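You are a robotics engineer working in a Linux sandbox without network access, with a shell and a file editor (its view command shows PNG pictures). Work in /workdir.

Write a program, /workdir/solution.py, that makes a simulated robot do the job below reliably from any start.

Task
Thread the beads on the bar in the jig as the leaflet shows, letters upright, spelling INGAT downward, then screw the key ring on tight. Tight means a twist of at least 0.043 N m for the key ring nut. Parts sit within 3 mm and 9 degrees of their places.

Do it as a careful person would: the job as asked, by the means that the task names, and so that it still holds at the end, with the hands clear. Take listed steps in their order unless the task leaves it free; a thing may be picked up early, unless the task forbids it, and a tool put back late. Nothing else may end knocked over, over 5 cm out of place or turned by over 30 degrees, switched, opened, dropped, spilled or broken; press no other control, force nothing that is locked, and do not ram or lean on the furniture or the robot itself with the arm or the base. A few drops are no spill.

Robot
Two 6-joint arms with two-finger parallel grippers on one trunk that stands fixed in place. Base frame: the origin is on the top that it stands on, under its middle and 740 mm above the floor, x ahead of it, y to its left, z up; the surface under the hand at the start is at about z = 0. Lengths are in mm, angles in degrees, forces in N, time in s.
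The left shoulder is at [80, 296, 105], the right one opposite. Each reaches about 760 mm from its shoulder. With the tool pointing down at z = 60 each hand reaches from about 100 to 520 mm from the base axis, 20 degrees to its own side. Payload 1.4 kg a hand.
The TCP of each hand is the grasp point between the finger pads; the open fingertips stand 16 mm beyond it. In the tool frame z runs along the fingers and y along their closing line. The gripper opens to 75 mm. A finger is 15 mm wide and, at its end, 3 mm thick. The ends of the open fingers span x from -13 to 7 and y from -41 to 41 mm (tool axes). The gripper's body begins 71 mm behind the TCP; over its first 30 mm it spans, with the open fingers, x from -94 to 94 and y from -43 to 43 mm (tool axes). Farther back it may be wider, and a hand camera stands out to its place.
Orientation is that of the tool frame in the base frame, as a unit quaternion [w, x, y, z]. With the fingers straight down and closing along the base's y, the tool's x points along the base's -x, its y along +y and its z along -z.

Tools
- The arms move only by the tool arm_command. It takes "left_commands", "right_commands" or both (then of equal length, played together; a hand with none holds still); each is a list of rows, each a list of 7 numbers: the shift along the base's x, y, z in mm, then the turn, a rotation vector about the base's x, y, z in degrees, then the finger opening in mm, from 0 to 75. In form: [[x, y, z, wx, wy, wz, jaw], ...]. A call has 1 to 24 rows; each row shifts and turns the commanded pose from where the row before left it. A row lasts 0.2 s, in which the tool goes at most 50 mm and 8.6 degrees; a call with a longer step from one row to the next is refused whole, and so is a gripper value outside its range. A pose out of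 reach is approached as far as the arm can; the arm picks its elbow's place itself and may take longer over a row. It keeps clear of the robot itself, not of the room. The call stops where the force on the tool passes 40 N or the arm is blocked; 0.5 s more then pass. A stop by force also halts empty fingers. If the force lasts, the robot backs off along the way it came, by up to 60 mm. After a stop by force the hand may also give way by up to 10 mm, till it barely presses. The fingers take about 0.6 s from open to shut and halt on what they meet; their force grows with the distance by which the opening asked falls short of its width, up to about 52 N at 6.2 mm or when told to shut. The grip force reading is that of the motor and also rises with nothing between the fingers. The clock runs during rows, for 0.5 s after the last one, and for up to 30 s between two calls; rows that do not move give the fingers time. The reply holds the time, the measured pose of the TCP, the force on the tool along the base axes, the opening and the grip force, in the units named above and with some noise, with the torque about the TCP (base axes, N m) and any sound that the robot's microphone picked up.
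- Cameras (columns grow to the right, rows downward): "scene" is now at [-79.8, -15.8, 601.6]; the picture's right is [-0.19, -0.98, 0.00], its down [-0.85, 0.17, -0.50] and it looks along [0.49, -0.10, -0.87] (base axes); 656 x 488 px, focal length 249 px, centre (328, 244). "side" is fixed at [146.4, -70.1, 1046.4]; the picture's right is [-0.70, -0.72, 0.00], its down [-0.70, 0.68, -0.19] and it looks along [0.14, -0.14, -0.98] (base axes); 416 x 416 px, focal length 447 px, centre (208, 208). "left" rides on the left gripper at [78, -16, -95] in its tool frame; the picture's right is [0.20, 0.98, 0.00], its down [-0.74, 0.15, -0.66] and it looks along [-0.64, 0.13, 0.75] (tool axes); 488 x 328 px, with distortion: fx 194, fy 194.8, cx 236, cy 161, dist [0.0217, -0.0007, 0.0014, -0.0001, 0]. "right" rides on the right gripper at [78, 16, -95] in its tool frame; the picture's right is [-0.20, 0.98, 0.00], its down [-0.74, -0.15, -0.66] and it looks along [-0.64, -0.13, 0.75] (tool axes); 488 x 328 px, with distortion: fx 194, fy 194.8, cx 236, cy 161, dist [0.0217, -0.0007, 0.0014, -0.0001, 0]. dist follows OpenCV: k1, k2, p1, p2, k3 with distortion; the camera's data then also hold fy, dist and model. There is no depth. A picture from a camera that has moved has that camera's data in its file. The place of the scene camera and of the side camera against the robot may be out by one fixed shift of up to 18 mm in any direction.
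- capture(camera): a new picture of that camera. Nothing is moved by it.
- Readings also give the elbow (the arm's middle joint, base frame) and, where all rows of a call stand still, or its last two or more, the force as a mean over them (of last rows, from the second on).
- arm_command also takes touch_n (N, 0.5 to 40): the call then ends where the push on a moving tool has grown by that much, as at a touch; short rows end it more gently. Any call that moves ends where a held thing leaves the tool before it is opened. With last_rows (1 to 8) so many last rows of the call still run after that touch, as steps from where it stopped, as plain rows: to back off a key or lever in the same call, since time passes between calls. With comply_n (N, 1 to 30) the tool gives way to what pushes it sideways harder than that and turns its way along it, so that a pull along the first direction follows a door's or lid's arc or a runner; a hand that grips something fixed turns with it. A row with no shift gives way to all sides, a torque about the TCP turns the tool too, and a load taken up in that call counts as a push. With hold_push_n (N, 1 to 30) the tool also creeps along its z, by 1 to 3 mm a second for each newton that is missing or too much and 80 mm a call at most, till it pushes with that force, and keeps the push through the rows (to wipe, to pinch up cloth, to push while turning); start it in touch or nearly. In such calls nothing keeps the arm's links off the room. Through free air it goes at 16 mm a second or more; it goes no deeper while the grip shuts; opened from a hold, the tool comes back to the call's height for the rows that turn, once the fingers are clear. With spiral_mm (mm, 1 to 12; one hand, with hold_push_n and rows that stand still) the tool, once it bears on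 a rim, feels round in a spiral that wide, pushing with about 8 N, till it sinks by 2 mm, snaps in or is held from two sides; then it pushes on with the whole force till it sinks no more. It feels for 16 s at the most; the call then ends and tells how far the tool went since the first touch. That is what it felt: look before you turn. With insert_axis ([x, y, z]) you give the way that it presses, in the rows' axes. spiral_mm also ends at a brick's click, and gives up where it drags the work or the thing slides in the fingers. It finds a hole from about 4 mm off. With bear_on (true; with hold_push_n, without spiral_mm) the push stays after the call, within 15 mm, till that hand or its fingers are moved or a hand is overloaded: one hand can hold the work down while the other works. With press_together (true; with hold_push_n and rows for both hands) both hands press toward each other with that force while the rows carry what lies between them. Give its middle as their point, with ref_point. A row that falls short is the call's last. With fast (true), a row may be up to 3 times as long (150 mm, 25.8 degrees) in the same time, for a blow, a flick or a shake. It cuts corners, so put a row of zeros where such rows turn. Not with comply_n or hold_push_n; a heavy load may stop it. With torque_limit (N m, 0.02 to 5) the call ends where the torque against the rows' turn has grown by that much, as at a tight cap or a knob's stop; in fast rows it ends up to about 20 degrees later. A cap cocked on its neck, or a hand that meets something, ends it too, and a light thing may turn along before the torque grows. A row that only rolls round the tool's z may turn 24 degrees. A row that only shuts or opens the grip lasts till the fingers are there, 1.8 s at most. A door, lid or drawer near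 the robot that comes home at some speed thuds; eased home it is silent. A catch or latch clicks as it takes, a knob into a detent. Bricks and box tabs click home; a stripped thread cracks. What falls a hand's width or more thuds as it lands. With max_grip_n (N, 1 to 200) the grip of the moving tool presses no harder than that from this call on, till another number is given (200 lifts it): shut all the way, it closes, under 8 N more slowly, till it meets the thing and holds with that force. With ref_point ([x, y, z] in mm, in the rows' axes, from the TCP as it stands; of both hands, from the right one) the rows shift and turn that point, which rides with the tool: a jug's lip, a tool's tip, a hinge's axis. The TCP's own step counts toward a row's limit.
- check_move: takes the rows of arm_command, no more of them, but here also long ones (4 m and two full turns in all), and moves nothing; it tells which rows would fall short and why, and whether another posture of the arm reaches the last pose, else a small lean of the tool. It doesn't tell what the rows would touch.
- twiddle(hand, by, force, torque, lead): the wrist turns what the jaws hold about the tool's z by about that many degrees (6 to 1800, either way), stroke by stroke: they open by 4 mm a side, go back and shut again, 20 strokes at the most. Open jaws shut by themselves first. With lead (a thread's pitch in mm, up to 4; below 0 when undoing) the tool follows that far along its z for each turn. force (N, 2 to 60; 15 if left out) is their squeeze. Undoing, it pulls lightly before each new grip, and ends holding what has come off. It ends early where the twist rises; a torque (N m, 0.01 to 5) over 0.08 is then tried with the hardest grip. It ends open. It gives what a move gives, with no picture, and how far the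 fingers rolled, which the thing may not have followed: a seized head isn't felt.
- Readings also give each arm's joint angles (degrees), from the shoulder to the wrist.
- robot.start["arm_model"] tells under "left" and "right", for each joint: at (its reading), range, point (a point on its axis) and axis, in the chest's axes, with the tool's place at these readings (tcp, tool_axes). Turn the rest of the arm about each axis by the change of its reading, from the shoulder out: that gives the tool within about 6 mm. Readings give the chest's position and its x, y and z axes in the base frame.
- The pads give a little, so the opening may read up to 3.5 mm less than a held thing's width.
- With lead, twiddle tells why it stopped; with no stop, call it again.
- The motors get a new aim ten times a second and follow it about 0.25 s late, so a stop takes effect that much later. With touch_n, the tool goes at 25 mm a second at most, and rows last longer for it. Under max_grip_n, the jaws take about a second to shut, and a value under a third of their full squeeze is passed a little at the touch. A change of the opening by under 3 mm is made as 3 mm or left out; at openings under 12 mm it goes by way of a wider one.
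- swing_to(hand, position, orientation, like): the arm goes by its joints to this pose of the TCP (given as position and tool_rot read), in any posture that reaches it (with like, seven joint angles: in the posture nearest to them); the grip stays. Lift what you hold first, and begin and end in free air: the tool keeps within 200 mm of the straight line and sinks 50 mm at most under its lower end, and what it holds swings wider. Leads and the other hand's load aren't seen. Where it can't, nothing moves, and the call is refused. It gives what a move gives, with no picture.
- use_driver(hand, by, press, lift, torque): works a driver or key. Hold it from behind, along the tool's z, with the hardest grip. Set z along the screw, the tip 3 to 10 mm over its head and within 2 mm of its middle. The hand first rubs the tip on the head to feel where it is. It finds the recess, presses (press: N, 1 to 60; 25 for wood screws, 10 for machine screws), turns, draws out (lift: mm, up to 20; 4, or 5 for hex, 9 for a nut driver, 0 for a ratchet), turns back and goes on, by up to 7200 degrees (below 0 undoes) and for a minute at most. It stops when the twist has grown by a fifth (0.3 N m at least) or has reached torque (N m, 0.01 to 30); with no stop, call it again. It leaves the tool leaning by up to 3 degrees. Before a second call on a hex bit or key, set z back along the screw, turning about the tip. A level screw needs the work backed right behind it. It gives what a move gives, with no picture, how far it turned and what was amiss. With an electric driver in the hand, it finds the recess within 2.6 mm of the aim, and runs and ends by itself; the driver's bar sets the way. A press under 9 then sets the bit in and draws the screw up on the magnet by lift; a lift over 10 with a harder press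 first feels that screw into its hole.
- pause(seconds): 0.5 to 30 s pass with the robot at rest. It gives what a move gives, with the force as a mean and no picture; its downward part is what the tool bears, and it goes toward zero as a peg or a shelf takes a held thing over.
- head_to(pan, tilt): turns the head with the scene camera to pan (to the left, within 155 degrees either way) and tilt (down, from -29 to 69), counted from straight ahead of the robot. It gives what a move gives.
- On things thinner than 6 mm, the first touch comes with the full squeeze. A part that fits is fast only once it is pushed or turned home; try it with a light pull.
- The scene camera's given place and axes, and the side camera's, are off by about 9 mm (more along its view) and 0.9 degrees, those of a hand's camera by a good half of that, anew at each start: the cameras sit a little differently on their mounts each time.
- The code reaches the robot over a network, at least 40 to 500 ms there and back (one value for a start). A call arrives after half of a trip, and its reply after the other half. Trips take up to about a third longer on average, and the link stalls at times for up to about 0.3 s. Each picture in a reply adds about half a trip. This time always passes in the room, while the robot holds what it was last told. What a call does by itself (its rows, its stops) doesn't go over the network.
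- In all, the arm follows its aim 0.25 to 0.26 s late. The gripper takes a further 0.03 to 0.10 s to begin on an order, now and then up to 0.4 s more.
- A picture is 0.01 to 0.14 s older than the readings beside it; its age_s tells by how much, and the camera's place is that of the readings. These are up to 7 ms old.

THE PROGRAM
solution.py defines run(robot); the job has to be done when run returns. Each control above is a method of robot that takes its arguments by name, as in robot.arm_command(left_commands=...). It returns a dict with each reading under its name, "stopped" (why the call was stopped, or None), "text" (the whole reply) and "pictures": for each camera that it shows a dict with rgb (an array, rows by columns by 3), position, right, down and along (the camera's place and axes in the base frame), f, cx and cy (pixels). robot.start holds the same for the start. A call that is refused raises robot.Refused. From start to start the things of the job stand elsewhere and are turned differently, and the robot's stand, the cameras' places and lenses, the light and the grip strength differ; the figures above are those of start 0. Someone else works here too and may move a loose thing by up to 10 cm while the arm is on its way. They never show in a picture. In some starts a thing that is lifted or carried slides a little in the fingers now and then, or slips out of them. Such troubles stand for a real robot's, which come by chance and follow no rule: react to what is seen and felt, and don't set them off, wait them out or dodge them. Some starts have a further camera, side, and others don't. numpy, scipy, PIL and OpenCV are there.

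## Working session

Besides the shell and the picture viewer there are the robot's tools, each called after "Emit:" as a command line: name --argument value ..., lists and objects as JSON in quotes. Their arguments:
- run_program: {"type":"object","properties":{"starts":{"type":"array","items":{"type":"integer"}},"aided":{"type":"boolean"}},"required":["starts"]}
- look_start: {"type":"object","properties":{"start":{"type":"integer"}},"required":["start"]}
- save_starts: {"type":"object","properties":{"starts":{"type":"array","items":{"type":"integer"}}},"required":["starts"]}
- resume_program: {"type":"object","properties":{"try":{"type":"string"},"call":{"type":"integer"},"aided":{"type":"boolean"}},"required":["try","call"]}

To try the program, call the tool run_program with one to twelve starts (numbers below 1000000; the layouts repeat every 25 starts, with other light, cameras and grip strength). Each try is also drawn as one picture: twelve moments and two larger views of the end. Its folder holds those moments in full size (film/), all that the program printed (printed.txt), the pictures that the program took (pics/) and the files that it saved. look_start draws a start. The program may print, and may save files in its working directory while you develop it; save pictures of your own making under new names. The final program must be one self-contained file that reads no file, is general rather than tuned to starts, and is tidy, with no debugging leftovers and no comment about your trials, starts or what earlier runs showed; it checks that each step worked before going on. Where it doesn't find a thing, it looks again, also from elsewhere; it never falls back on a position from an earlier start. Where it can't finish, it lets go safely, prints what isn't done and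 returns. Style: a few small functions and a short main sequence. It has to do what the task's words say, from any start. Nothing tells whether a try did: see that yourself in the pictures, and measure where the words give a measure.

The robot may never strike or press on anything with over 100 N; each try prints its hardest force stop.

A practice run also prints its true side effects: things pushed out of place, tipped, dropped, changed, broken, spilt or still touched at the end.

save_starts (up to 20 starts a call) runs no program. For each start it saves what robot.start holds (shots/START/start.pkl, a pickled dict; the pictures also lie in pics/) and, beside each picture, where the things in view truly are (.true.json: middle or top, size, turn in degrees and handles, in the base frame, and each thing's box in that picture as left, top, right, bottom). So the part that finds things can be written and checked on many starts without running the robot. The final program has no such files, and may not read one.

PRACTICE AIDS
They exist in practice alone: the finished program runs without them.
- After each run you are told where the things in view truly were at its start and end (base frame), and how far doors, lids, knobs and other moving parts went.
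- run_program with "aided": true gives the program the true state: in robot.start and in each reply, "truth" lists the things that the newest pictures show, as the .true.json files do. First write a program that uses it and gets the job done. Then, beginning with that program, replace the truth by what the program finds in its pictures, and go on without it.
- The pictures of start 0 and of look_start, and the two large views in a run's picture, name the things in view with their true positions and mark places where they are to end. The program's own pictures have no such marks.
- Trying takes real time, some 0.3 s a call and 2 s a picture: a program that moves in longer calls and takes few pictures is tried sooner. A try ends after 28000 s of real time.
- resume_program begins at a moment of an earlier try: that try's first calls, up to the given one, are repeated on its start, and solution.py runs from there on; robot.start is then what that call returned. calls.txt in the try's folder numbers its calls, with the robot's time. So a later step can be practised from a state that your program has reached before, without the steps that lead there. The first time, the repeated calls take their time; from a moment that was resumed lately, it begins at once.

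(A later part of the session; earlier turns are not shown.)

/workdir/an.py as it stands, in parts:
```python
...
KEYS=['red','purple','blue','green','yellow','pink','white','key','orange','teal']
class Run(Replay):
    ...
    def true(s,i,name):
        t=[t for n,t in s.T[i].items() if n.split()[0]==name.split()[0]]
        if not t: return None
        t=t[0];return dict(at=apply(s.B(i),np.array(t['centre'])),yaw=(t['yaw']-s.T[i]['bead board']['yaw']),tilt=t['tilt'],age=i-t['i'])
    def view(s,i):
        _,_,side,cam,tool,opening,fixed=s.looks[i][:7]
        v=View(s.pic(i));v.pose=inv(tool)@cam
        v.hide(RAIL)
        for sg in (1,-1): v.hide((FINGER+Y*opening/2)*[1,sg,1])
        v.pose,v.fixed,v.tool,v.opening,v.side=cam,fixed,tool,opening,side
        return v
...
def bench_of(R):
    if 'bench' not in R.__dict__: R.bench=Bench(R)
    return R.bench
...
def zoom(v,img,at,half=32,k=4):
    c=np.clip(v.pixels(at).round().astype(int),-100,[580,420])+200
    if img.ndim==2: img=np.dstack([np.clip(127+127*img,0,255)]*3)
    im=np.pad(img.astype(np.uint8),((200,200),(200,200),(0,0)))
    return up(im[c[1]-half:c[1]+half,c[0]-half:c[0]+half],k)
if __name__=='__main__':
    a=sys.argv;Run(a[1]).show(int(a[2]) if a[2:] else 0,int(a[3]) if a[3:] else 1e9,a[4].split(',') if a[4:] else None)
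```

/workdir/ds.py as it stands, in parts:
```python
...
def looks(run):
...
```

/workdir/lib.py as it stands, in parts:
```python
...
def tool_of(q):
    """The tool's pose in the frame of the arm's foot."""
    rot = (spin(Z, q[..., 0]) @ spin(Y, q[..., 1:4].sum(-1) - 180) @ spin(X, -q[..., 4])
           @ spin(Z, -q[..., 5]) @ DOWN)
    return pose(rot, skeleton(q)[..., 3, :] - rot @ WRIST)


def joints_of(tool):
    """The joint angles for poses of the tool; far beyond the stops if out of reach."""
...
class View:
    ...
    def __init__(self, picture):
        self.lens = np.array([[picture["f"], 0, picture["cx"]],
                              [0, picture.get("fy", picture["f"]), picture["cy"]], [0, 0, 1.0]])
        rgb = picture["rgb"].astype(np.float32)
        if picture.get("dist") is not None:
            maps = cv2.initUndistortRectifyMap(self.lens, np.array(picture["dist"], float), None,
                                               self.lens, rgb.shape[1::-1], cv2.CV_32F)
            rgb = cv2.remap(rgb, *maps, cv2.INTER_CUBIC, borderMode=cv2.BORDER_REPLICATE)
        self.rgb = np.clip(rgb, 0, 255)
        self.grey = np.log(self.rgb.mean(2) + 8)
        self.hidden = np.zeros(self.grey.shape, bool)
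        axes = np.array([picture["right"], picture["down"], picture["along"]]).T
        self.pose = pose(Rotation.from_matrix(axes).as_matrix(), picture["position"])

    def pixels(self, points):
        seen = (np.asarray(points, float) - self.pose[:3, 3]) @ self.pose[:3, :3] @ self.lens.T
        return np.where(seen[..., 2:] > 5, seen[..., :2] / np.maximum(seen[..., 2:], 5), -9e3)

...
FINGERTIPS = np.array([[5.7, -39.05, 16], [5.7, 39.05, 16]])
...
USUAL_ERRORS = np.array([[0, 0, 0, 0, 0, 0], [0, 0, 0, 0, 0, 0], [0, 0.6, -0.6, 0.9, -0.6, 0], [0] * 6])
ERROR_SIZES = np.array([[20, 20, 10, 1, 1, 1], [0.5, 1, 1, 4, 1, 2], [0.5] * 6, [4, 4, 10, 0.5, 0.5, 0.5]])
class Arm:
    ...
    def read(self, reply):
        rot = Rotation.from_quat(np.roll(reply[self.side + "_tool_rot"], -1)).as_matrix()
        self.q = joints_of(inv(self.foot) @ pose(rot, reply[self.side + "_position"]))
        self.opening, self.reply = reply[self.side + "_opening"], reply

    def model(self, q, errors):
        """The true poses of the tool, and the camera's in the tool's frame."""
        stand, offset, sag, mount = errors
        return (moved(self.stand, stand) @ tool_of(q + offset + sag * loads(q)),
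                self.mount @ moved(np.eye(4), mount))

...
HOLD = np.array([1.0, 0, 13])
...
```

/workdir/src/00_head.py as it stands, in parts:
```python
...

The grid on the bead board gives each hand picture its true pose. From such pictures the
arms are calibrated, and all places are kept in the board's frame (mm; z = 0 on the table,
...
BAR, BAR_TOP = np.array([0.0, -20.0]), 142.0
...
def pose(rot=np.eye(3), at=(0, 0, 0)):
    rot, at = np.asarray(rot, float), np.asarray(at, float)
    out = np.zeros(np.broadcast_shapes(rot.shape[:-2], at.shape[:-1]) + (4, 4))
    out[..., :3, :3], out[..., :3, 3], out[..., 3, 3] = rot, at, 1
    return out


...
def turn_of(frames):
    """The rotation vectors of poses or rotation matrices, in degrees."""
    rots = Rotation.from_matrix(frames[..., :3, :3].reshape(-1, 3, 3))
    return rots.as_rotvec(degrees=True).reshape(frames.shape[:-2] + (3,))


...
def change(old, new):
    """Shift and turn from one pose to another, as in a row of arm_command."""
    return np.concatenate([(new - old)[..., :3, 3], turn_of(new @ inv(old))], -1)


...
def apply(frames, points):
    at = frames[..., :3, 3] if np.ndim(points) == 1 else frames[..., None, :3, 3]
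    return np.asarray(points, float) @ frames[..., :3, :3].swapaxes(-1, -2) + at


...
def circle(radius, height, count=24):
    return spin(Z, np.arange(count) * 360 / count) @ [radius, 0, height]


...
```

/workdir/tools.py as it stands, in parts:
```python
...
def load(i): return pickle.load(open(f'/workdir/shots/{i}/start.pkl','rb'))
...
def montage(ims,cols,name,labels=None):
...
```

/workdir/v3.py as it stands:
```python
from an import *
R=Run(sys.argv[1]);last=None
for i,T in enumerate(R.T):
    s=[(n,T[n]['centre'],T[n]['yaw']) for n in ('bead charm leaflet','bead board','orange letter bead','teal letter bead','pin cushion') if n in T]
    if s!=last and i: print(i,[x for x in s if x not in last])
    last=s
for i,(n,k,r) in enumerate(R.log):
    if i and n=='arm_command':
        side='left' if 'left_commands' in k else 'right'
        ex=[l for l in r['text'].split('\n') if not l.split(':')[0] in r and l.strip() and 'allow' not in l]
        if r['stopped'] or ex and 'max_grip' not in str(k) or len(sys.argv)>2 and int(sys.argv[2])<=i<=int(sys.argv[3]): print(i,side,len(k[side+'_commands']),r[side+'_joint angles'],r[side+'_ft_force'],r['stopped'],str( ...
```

```bash
cd /workdir && cat > v5.py <<'E'
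from an import *
for run in sys.argv[1:]:
    R=Run(run);print(run);last=None
    for i in R.looks:
        s=[]
        for k in KEYS[:8]:
            t=R.true(i,k);m=dict(red=60,key=360,white=360).get(k,90)
            s.append(f"{(t['yaw']+m/2)%m-m/2:.0f}"+('' if k!='key' else f"@{t['at'][2]:.0f}") if t and norm(t['at'][:2]-BAR)<3 and t['at'][2]<(130 if k!='key' else 160) else '')
        if last is None or s[:7]!=last[:7] and (sum(abs(float(a or 99)-float(b or 99))>2 for a,b in zip(s[:7],last[:7]))): print('  ',i,' '.join(s));last=s
E
python3 v5.py 020_start109 020_start112 020_start115 020_start108
```

```text
020_start109
   2        
   73 -12       
   105 -12 -3      
   179 -12 -3 3     
   226 -12 -3 3 1    
   259 -12 -3 3 1 2   
   288 -12 -3 3 1 2 -3  
   316 -12 -3 3 2 2 -3 -56 
   400 -17 -7 -1 -3 -2 -7 -59 15@157
   448 -14 -4 1 0 0 -5 -58 14@156
   455 25 -25 -20 -21 -21 -26 -80 -152@155
   469 -29 -19 -14 -15 -15 -20 -74 -36@155
   485 28 -22 -17 -19 -19 -25 -80 28@155
   510 -30 -20 -15 -17 -17 -22 -77 12@154
020_start112
   2        
   166 10       
   252 10 4      
   298 10 4 1     
   346 10 4 1 -1    
   378 10 4 1 -1 1   
   423 10 4 1 0 -1 -2  
   460 10 4 1 0    
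   464 10 4 2 0 0 -1  
   564 12 6 4 2 2 2  31@157
   577 8 2 0 -2 -1 -2  -103@157
   586 11 4 2 1 1 0  135@157
   619 20 14 12 11 12 12  -44@156
   664 23 16 15 14 15 15  6@155
   673 17 10 9 9 9 10  -162@155
   693 21 21 20 20 22 22  -43@154
020_start115
   2        
   75 4       
   160 4 -3      
   206 4 -3 -6     
   243 4 -3 -6 -3    
   275 4 -3 -6 -3 1   
   310 4 -3 -6 -3 1 -3  
   356 4 -3      
   360 4 -3 -6 -3 0 -1  
   542 15 8 6 10 13 13  155@155
   573 17 10 8 13 16 16  87@155
   583 19 12 11 15 19 20  -26@154
   601 16 9 7 11 15 16  38@154
020_start108
   2        
   56 -3       
   88 -3 38      
   164 -3 38 0     
   205 -3 38 0 3    
   252 -3 38 0 1 1   
   293 -3 38 0 1 1 0  
   349 -3 38 0 1 1 0 127 
   393 -2 40 3 4 4 3 122 -118@157
   406 -4 38 1 1 1 1 119 148@157
   435 -2 39 3 3 3 3 122 145@156
   462 0 11 -25 -25 -25 -24 -176 147@156
   487 3 14 -22 -22 -22 -22 -173 146@155
   550 6 18 -19 -19 -18 -18 -170 -34@154
```

```bash
cd /workdir && cat > v6.py <<'E'
from an import *
for run in sys.argv[1:]:
    R=Run(run);ids=[i for i in R.looks if R.looks[i][6]];b=bench_of(R);a=b.arms[0];E=[]
    for i,j in zip(ids,ids[1:]):
        P=[]
        for k in (i,j): a.read(R.log[k][2]);P.append(tool_of(a.q))
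        d0=inv(P[0])@P[1];d1=inv(R.looks[i][4])@R.looks[j][4]
        if 2<norm(d0[:3,3])<40 and norm(turn_of(d0))<10: E.append(np.r_[j,(d1-d0)[:3,3]])
    E=np.array(E);print(run,len(E),'rms',E[:,1:].std(0),'worst',E[np.argsort(-norm(E[:,1:],axis=1))[:3]].round(1).tolist())
E
python3 v6.py $(ls runs | grep ^020) 019_start10; python3 an.py 020_start100 20 70 | cut -c1-120; python3 v3.py 020_start100 53 68 | cut -c1-200
```

```text
21-21F examine red bead True [106.3 -10.   15. ] e[-1.1 -0.1  0. ] tilt 0/0 dyaw 7 
19-21F find red bead None [106.3 -10.   15. ] e[-1.1 -0.1  0. ] tilt 0/0 dyaw 7 
21-21F best_plan ease 8.0 threads True jaw 30.0 
23-23F examine red bead True [106.1  -9.9  15. ] e[-1.3  0.   0. ] tilt 0/0 dyaw -8 
21-23F approach red bead False [106.1  -9.9  15. ] e[-1.3  0.   0. ] tilt 0/0 dyaw -8 
23-23F best_plan ease 8.0 threads True jaw 30.0 
25-25F examine red bead True [106.6  -9.8  15. ] e[-0.9  0.1  0. ] tilt 0/0 dyaw -2 
23-25F approach red bead True [106.6  -9.8  15. ] e[-0.9  0.1  0. ] tilt 0/0 dyaw -2 
26-27F spot red bead e[-0.9  0.1  0. ] tilt 0/0 dyaw -2 
25-31 take opening 16.6 
32-33F spot red bead e[ 0. -0.  0.] tilt 0/0 dyaw -5 
32-33F check_load 2.7 held [-1.9 -0.  12.6] e[-0.3  0.2  0. ] tilt 0/0 dyaw -5 
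37-38F spot red bead e[-0.6  0.4 -0.1] tilt 3/3 dyaw -5 
37-38F check_load 0.0 held [-1.9 -0.  12.6] e[-0.6  0.4 -0.1] tilt 3/3 dyaw -5 
48-49F spot red bead e[ 0. -0.  0.] tilt 2/2 dyaw -26 
48-49F check_load 1.5 held [-3.3 -0.  12.8] e[-0.5  0.3 -0. ] tilt 2/2 dyaw -26 
31-51 thread  
19-51 bring_on_bar  
53-53F examine purple bead True [-189.5   77.3   15. ] e[-0.7  0.2  0. ] tilt 0/0 dyaw 6 
51-53F find purple bead None [-189.5   77.3   15. ] e[-0.7  0.2  0. ] tilt 0/0 dyaw 6 
53-53F best_plan ease 7.9 threads True jaw 27.0 
55-55F examine purple bead True [-189.5   77.3   15. ] e[-0.7  0.2  0. ] tilt 0/0 dyaw 6 
53-55F approach purple bead True [-189.5   77.3   15. ] e[-0.7  0.2  0. ] tilt 0/0 dyaw 6 
56-57F spot purple bead e[-0.7  0.2  0. ] tilt 0/0 dyaw 6 
55-65 take opening 13.8 
66-67F spot purple bead e[ 0. -0.  0.] tilt 1/1 dyaw -1 
66-67F check_load 4.0 held [-3.5 -0.  12.2] e[-1.  0. -0.] tilt 1/1 dyaw -1 
54 right 7 [54.4, 11.9, 0.0, 102.9, 53.4, 91.1, 8.2] [1.1, 2.0, -0.6] None []
56 right 4 [54.4, 13.5, 0.0, 108.4, 46.6, 90.9, 9.1] [-0.3, 0.3, 1.3] None []
58 right 1 [54.3, 15.0, 0.0, 108.4, 45.6, 90.8, 8.4] [-1.1, 0.3, 0.9] None []
59 right 1 [54.1, 15.1, 0.0, 108.6, 46.4, 90.8, 7.6] [0.7, -0.5, 0.6] None []
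60 right 1 [54.1, 15.2, 0.0, 108.6, 45.7, 90.8, 9.2] [-0.8, -0.1, 1.8] None []
61 right 1 [54.2, 15.2, 0.0, 108.6, 45.6, 90.9, 10.5] [0.6, 0.4, 0.7] None []
62 right 1 [54.1, 15.3, 0.0, 108.6, 45.3, 90.8, 9.6] [-0.7, 0.4, 0.9] None []
63 right 2 [54.1, 14.9, 0.0, 108.8, 45.4, 90.8, 10.1] [0.9, 2.1, 0.0] None []
64 right 2 [54.1, 14.8, 0.0, 108.9, 45.8, 90.8, 10.3] [0.4, 1.0, 0.1] None []
65 right 6 [53.9, 12.8, 0.0, 102.0, 54.7, 90.8, 10.2] [-0.5, -0.4, -1.4] None []
66 right 18 [14.9, -0.9, 0.0, 92.7, 78.6, 85.8, -29.1] [0.2, 0.7, 0.7] None []
68 right 2 [14.8, 0.5, 0.0, 94.3, 79.1, 85.6, -31.3] [-0.2, 0.8, 0.2] None []Traceback (most recent call last):
  File "/workdir/v6.py", line 6, in <module>
    for k in (i,j): a.read(R.log[k][2]);P.append(tool_of(a.q))
                    ~~~~~~^^^^^^^^^^^^^
  File "<string>", line 457, in read
KeyError: 'right_tool_rot'
```

```bash
cd /workdir && sed -i 's/a.read(R.log\[k\]\[2\])/a.read(R.log[k-1][2])/' v6.py && sed -i "s/for i,j in zip(ids,ids\[1:\]):/for i,j in zip(ids,ids[1:]):\n        if 'capture' in (R.log[i-1][0],R.log[j-1][0]): continue/" v6.py && python3 v6.py $(ls runs | grep ^020) 019_start10; cat > v7.py <<'E'
from an import *
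R=Run(sys.argv[1]);ims=[]
for key,i in [a.split(':') for a in sys.argv[2:]]:
    i=int(i);v=R.view(i);at=R.true(i,key)['at'];im=zoom(v,255*(v.rgb/255)**0.7,at,36,4).copy()
    c=v.pixels(at).round()
    for P,col in ((at,(255,0,0)),(apply(v.tool,HOLD),(0,255,255)),*[(f,(0,255,0)) for f in apply(v.tool,FINGERTIPS*[1,0,1]+np.outer([-1,1],Y)*(v.opening/2+1.5))]):
        cv2.circle(im,tuple(((v.pixels(P)-c+36.5)*4).astype(int)),2,col,-1)
    ims.append(im)
montage(ims,5,'m',sys.argv[2:])
E
python3 v7.py 020_start100 red:27 red:33 red:49 purple:57 purple:67 purple:80 purple:91 blue:115 blue:128 blue:147
```

```text
020_start100 9 rms [1.  0.5 1. ] worst [[38.0, -3.4, -0.1, 0.1], [99.0, -1.1, -0.6, -2.7], [27.0, -2.7, -1.0, -0.4]]
020_start101 34 rms [0.8 1.3 0.5] worst [[224.0, -0.4, 5.3, 0.9], [194.0, -0.8, 3.3, -0.7], [248.0, -2.6, -0.7, 0.8]]
020_start102 36 rms [0.8 1.  0.6] worst [[107.0, 2.3, -2.1, -0.8], [89.0, 2.0, 1.8, -0.0], [98.0, -1.0, 2.3, 1.0]]
020_start103 25 rms [1.7 2.  1.2] worst [[173.0, -5.0, 0.9, 0.6], [238.0, 2.3, -4.3, 0.6], [264.0, -0.3, 3.9, -2.2]]
020_start104 18 rms [2.3 2.9 1.1] worst [[394.0, -6.8, -1.6, -2.2], [255.0, -4.7, -3.9, -1.8], [157.0, -3.9, -4.4, -1.5]]
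020_start105 6 rms [0.5 0.7 0.8] worst [[25.0, -1.4, -0.2, -1.9], [42.0, -1.4, 1.5, 0.6], [58.0, -0.4, 0.5, -1.2]]
020_start106 11 rms [0.7 0.3 0.5] worst [[105.0, -1.9, -0.1, -1.1], [52.0, -1.5, -0.1, 0.6], [25.0, -1.2, 0.1, 0.3]]
020_start108 30 rms [1.2 1.7 1. ] worst [[361.0, -3.4, 3.4, -1.9], [297.0, -3.6, -3.1, 1.3], [295.0, 1.0, 3.2, -2.4]]
020_start109 30 rms [1.  1.6 1.2] worst [[109.0, -2.1, 3.5, -3.9], [335.0, -0.1, 4.4, 0.4], [321.0, -3.7, -0.5, 1.5]]
020_start112 44 rms [1.  0.9 0.5] worst [[25.0, -1.9, 3.5, 0.3], [427.0, -2.3, -0.9, 0.4], [199.0, -1.9, 1.6, 0.1]]
020_start114 38 rms [1.  0.5 0.5] worst [[244.0, -2.8, 0.1, -0.6], [213.0, -2.4, -0.9, -0.7], [511.0, -2.1, 1.0, 0.2]]
020_start115 34 rms [1.1 1.  0.5] worst [[164.0, 1.5, -3.9, -0.6], [423.0, -3.2, 0.9, 0.8], [314.0, -3.0, -1.3, -0.3]]
019_start10 34 rms [1.  1.  0.5] worst [[171.0, -2.3, -1.9, 0.5], [25.0, -1.4, -2.2, -0.2], [295.0, 1.9, 1.5, -0.6]]
```

View /workdir/tmp/m.png

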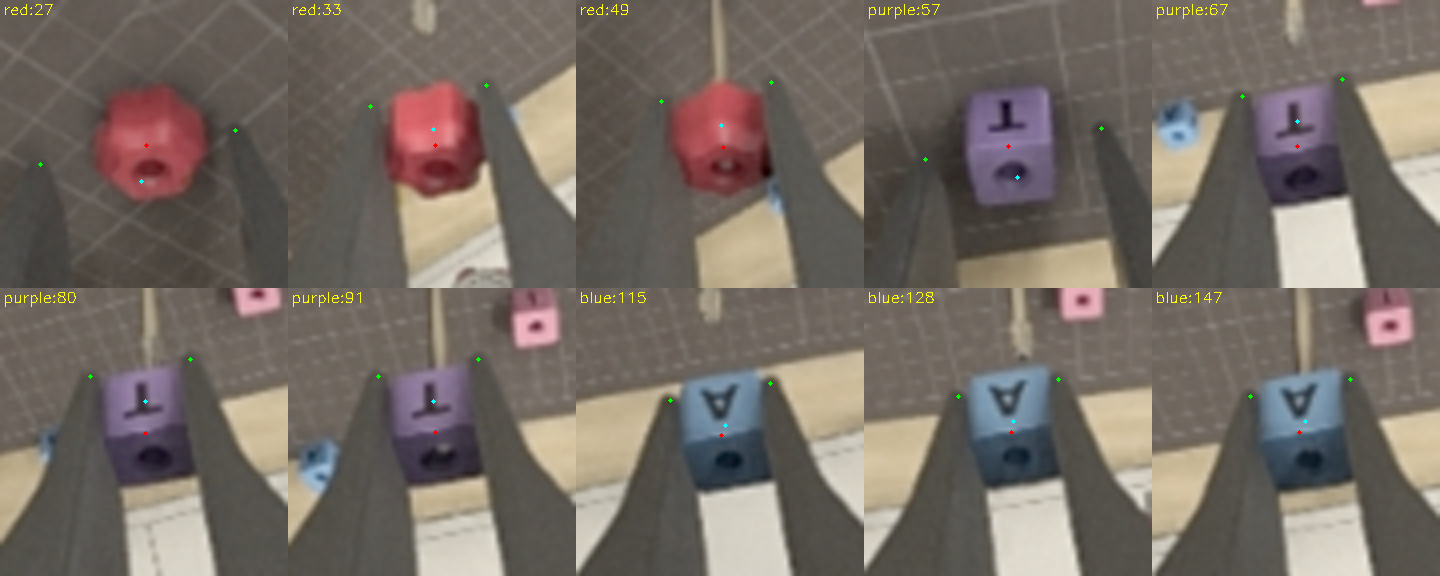

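```bash
cd /workdir && cat > b1.py <<'E'
from an import *
np.set_printoptions(precision=2)
def data(run):
    R=Run(run);b=bench_of(R);a=b.arms[0];Q=[a.q];idx=[0];L=[];creep=[]
    for i,(n,k,r) in enumerate(R.log):
        if i and a.side+'_position' in r: a.read(r);Q.append(a.q);idx.append(i)
        if i in R.looks and R.looks[i][2]==a.side:
            p=r['pictures'][a.side];nom=pose(np.array([p['right'],p['down'],p['along']]).T,p['position'])
            creep.append(norm((a.foot@tool_of(a.q)@a.mount-nom)[:3,3]))
            if R.looks[i][6]: L.append((len(Q)-1,R.looks[i][3],i))
    return R,a,np.array(Q),L,np.array(creep),idx
if __name__=='__main__':
  for run in sys.argv[1:]:
    R,a,Q,L,creep,idx=data(run);k=np.array([l[0] for l in L]);C=np.array([l[1] for l in L])
    def state(w):
        s=np.zeros(6);out=[s]
        for d in np.diff(Q,axis=0): s=np.clip(s+d,-w,w);out.append(s)
        return np.array(out)
    W=np.array([1,1,1,3,3,3.])
    def res(x,play):
        q=Q[k]
        if play==1: q=q-state(np.abs(x[24:30]))[k]
        if play==2: q=q-(state(np.full(6,.15))/.15*x[24:30])[k]
        t,m=a.model(q,x[:24].reshape(4,6))
        return np.r_[(change(t@m,C)*W).ravel(),(x[:24]-USUAL_ERRORS.ravel())/ERROR_SIZES.ravel()]
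    print(run,len(k),'creep',np.percentile(creep,[50,90,100]))
    for play in (0,1,2):
        s=least_squares(res,np.r_[USUAL_ERRORS.ravel(),[.2]*6],args=(play,),loss='soft_l1',max_nfev=25)
        r=s.fun[:-24].reshape(-1,6)/W;print('  ',play,'rms',np.sqrt((r**2).mean(0)),s.x[24:] if play else '')
E
python3 b1.py 020_start101 020_start102 020_start104 020_start109 020_start115
```

```text
020_start101 93 creep [1.07 2.04 3.29]
   0 rms [0.78 0.61 0.45 0.18 0.14 0.35] 
   1 rms [3.22 2.71 2.2  0.36 0.93 0.39] [ 0.03  0.13 -0.04 -0.    0.29 -0.  ]
   2 rms [0.5  0.52 0.37 0.16 0.13 0.22] [ 0.16  0.05  0.01 -0.09  0.03 -0.18]
020_start102 95 creep [1.13 2.37 3.66]
   0 rms [0.96 0.72 0.51 0.22 0.16 0.46] 
   1 rms [1.47 1.29 1.02 0.25 0.38 0.42] [ 0.13  0.04  0.04  0.    0.14 -0.  ]
   2 rms [0.64 0.44 0.47 0.18 0.16 0.27] [ 0.19  0.04  0.02 -0.1   0.04 -0.26]
020_start104 78 creep [1.66 2.52 3.6 ]
   0 rms [1.13 1.06 1.36 0.51 0.28 0.4 ] 
   1 rms [1.94 2.19 2.34 0.68 1.05 0.44] [ 0.31  0.24  0.   -0.01 -0.   -0.  ]
   2 rms [0.64 1.03 1.07 0.45 0.25 0.33] [ 0.18  0.13 -0.02 -0.17 -0.09 -0.25]
020_start109 91 creep [1.19 1.99 2.56]
   0 rms [0.9  0.62 0.76 0.14 0.14 0.21] 
   1 rms [0.59 0.37 0.53 0.15 0.14 0.12] [-0.21  0.09  0.   -0.01  0.07  0.  ]
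   2 rms [0.58 0.36 0.53 0.15 0.14 0.13] [ 0.22  0.08 -0.01  0.01  0.07 -0.01]
020_start115 96 creep [1.3  2.15 3.11]
   0 rms [0.85 0.66 0.49 0.18 0.16 0.36] 
   1 rms [2.41 2.99 1.59 0.35 0.76 0.32] [ 0.14 -0.03  0.   -0.    0.16  0.  ]
   2 rms [0.55 0.46 0.38 0.16 0.15 0.25] [ 0.18  0.05  0.01 -0.08  0.02 -0.17]
```

```bash
cd /workdir && cat > b2.py <<'E'
from an import *
np.set_printoptions(precision=2)
R=Run(sys.argv[1]);b=bench_of(R);a=b.arms[0]
for i,(n,k,r) in enumerate(R.log):
    if not int(sys.argv[2])<=i<=int(sys.argv[3]): 
        if i and a.side+'_position' in r: a.read(r)
        continue
    if n=='arm_command':
        q0=a.q;a.read(r);rows=np.array(k[a.side+'_commands']);print(i,len(rows),'dq',a.q-q0,'clock',r['clock'],'cmd',rows.sum(0)[:3])
    if n=='capture':
        p=r['pictures'][a.side];nom=pose(Rotation.from_matrix(np.array([p['right'],p['down'],p['along']]).T).as_matrix(),p['position'])
        q=joints_of(inv(a.foot)@nom@inv(a.mount));print(i,'  picture dq',q-a.q,p.get('age_s'),[x for x in r if x not in('pictures','truth')],r.get('clock'))
print({k:v for k,v in p.items()})
E
python3 b2.py 020_start100 53 82
```

```text
53   picture dq [ 0.2   0.06 -0.05 -0.04  0.34  0.44] 0.023 ['stopped', 'text', 'taken'] None
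54 7 dq [ -3.14  -9.95  11.31 -10.05  -6.64  -9.73] clock 85.0 cmd [ -0.63 -10.48  18.61]
55   picture dq [ 0.1  -0.11  0.14 -0.24 -0.2  -0.28] 0.045 ['stopped', 'text', 'taken'] None
56 4 dq [-0.03  1.52  5.63 -6.98 -0.28  0.98] clock 87.6 cmd [ -1.53  -2.1  -43.36]
57   picture dq [ 0.08 -0.01 -0.07 -0.35  0.09  0.15] 0.022 ['stopped', 'text', 'taken'] None
58 1 dq [-0.04  1.66 -0.18 -0.74  0.01 -0.72] clock 89.4 cmd [ 1.35 -1.03 -8.5 ]
59 1 dq [-0.25 -0.01  0.25  0.78 -0.18 -0.8 ] clock 90.7 cmd [-5.65 -7.72  0.3 ]
60 1 dq [-0.01  0.11  0.01 -0.78  0.14  1.53] clock 91.8 cmd [ 4.54  9.97 -0.29]
61 1 dq [ 0.1   0.06  0.02 -0.13  0.04  1.34] clock 92.8 cmd [-0.37  0.39  0.01]
62 1 dq [-0.05  0.12 -0.08 -0.23  0.04 -0.78] clock 93.9 cmd [ 1.28 -1.32 -0.04]
63 2 dq [-0.04 -0.5   0.4   0.03 -0.07  0.33] clock 95.2 cmd [-4.51 -3.39 12.69]
64 2 dq [-0.05 -0.05 -0.04  0.44 -0.07  0.22] clock 97.5 cmd [0. 0. 0.]
65 6 dq [-0.14 -2.14 -6.76  8.9  -0.03 -0.14] clock 99.6 cmd [ 4.03  5.51 47.54]
66 18 dq [-38.99 -13.72  -9.28  23.82  -4.84 -39.09] clock 104.2 cmd [  63.57 -211.84   88.54]
67   picture dq [ 0.01  0.   -0.02  0.63 -0.17 -0.43] 0.047 ['stopped', 'text', 'taken'] None
68 2 dq [-0.02  1.57  1.51  0.62 -0.24 -2.27] clock 106.1 cmd [ -2.37  -1.85 -12.06]
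69 2 dq [-0.02 -0.11 -0.05 -0.97  0.01 -0.86] clock 107.4 cmd [9.53 1.79 8.42]
70 1 dq [-0.02 -0.23 -0.04 -0.43 -0.08  0.47] clock 108.5 cmd [-1.46  1.13  0.84]
71 1 dq [-0.04 -0.2   0.06 -0.08  0.78  4.76] clock 109.6 cmd [-1.17 -3.47  0.34]
72 1 dq [-0.01 -0.04  0.05 -0.07  0.33  1.46] clock 110.7 cmd [-0.24 -0.08  0.02]
73 1 dq [ 0.01 -0.02 -0.07  0.07  0.19 -0.51] clock 111.8 cmd [ 1.06 -1.25  0.04]
74 1 dq [ 0.13  0.04 -0.03  0.05  0.33  1.09] clock 112.8 cmd [-1.19  1.41 -0.04]
75 1 dq [-0.09  0.23  0.1  -0.09 -0.09  0.16] clock 113.9 cmd [ 1.93  0.5  -8.46]
76 1 dq [-0.02  0.16  0.19 -0.12  0.03  0.12] clock 115.0 cmd [-0.31  0.39 -0.  ]
77 1 dq [-0.01  0.   -0.17  0.15  0.02  0.35] clock 116.1 cmd [-1.85 -0.48  8.14]
78 1 dq [-0.02 -0.01  0.01  0.   -0.   -0.02] clock 117.2 cmd [0. 0. 0.]
79 1 dq [ 0.    0.   -0.03  0.02  0.    0.  ] clock 118.3 cmd [-0.19  0.24 -0.01]
80   picture dq [ 0.07 -0.2   0.13 -0.01  0.07  0.08] 0.028 ['stopped', 'text', 'taken'] None
81 1 dq [ 0.06 -0.39  0.37  0.01  0.09 -0.45] clock 120.0 cmd [-1.77 -2.24 -1.97]
82 1 dq [-0.08 -0.12  0.09 -0.06 -0.16 -0.43] clock 121.1 cmd [-0.11 -0.03  0.47]
{'position': array([ 235.4, -286.9,  246.4]), 'right': array([-0.46,  0.89,  0.02]), 'down': array([0.59, 0.29, 0.76]), 'along': array([ 0.67,  0.36, -0.65]), 'f': 194.0, 'cx': 236.0, 'cy': 161.0, 'fy': 194.8, 'dist': array([ 0.02, -0.  ,  0.  , -0.  ,  0.  ]), 'model': 'radial', 'age_s': 0.028}
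```

```bash
cd /workdir && python3 - <<'E'
s=open('b1.py').read()
s=s.replace("            creep.append(","            Q.append(joints_of(inv(a.foot)@pose(Rotation.from_matrix(nom[:3,:3]).as_matrix(),nom[:3,3])@inv(a.mount)));idx.append(i)\n            creep.append(")
s=s.replace("if play==1: q=q-state(np.abs(x[24:30]))[k]","if play==1: q=q-(state(np.full(6,.4))/.4*x[24:30])[k]").replace("for play in (0,1,2)","for play in (0,1,2,3)").replace("        t,m=a.model","        if play==3: q=q-(state(np.full(6,.25))/.25*x[24:30])[k]\n        t,m=a.model").replace("    W=np","    import functools;state0=state;cache={};state=lambda w: cache[w[0]] if w[0] in cache else cache.setdefault(w[0],state0(w))\n    W=np")
open('b1.py','w').write(s)
E
python3 b1.py 020_start101 020_start102 020_start104 020_start109 020_start115 020_start108; python3 -c "
import pickle;log,_=pickle.load(open('runs/020_start100/log.pkl','rb'));print(repr(log[53][2]['pictures']['right']['right'].tolist()),log[54][2]['right_tool_rot'])"
```

```text
020_start101 93 creep [1.07 2.04 3.29]
   0 rms [0.63 0.4  0.43 0.13 0.1  0.17] 
   1 rms [0.35 0.29 0.28 0.09 0.07 0.08] [0.17 0.07 0.03 0.07 0.12 0.12]
   2 rms [0.39 0.3  0.28 0.09 0.07 0.08] [0.18 0.08 0.05 0.07 0.12 0.13]
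   3 rms [0.34 0.29 0.28 0.09 0.07 0.08] [0.18 0.07 0.04 0.07 0.12 0.12]
020_start102 95 creep [1.13 2.37 3.66]
   0 rms [0.72 0.54 0.32 0.12 0.14 0.17] 
   1 rms [0.36 0.34 0.24 0.09 0.09 0.08] [0.21 0.04 0.04 0.08 0.13 0.1 ]
   2 rms [0.43 0.35 0.26 0.09 0.09 0.1 ] [0.22 0.05 0.05 0.09 0.13 0.09]
   3 rms [0.37 0.33 0.25 0.09 0.09 0.08] [0.22 0.04 0.05 0.09 0.13 0.1 ]
020_start104 78 creep [1.66 2.52 3.6 ]
   0 rms [0.9  0.98 1.06 0.41 0.15 0.3 ] 
   1 rms [0.49 0.97 0.95 0.43 0.12 0.21] [ 0.21  0.12 -0.    0.04  0.09  0.11]
   2 rms [0.51 1.04 0.97 0.43 0.12 0.19] [0.2  0.14 0.03 0.06 0.09 0.12]
   3 rms [0.48 1.03 0.95 0.43 0.12 0.19] [0.21 0.13 0.01 0.05 0.09 0.12]
020_start109 91 creep [1.19 1.99 2.56]
   0 rms [0.98 0.68 0.79 0.18 0.17 0.25] 
   1 rms [0.58 0.37 0.58 0.16 0.14 0.15] [ 0.23  0.09 -0.01  0.07  0.15  0.24]
   2 rms [0.63 0.41 0.58 0.16 0.14 0.15] [0.24 0.12 0.03 0.09 0.14 0.27]
   3 rms [0.57 0.37 0.57 0.16 0.14 0.15] [0.24 0.1  0.01 0.08 0.15 0.26]
020_start115 96 creep [1.3  2.15 3.11]
   0 rms [0.67 0.54 0.39 0.1  0.11 0.17] 
   1 rms [0.31 0.26 0.25 0.08 0.08 0.07] [0.18 0.07 0.03 0.07 0.12 0.1 ]
   2 rms [0.29 0.27 0.25 0.08 0.08 0.09] [0.19 0.08 0.03 0.07 0.12 0.11]
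   3 rms [0.26 0.24 0.24 0.08 0.08 0.07] [0.19 0.08 0.03 0.07 0.12 0.11]
020_start108 85 creep [1.62 2.26 2.71]
   0 rms [0.77 0.46 0.65 0.16 0.12 0.15] 
   1 rms [0.44 0.36 0.47 0.13 0.08 0.09] [0.23 0.08 0.   0.06 0.15 0.14]
   2 rms [0.54 0.39 0.47 0.14 0.08 0.11] [0.25 0.1  0.03 0.05 0.15 0.17]
   3 rms [0.45 0.37 0.46 0.14 0.08 0.09] [0.25 0.09 0.01 0.05 0.15 0.15]
[-0.4549, 0.8856, -0.093] [0.093, -0.39, 0.915, 0.045]
```

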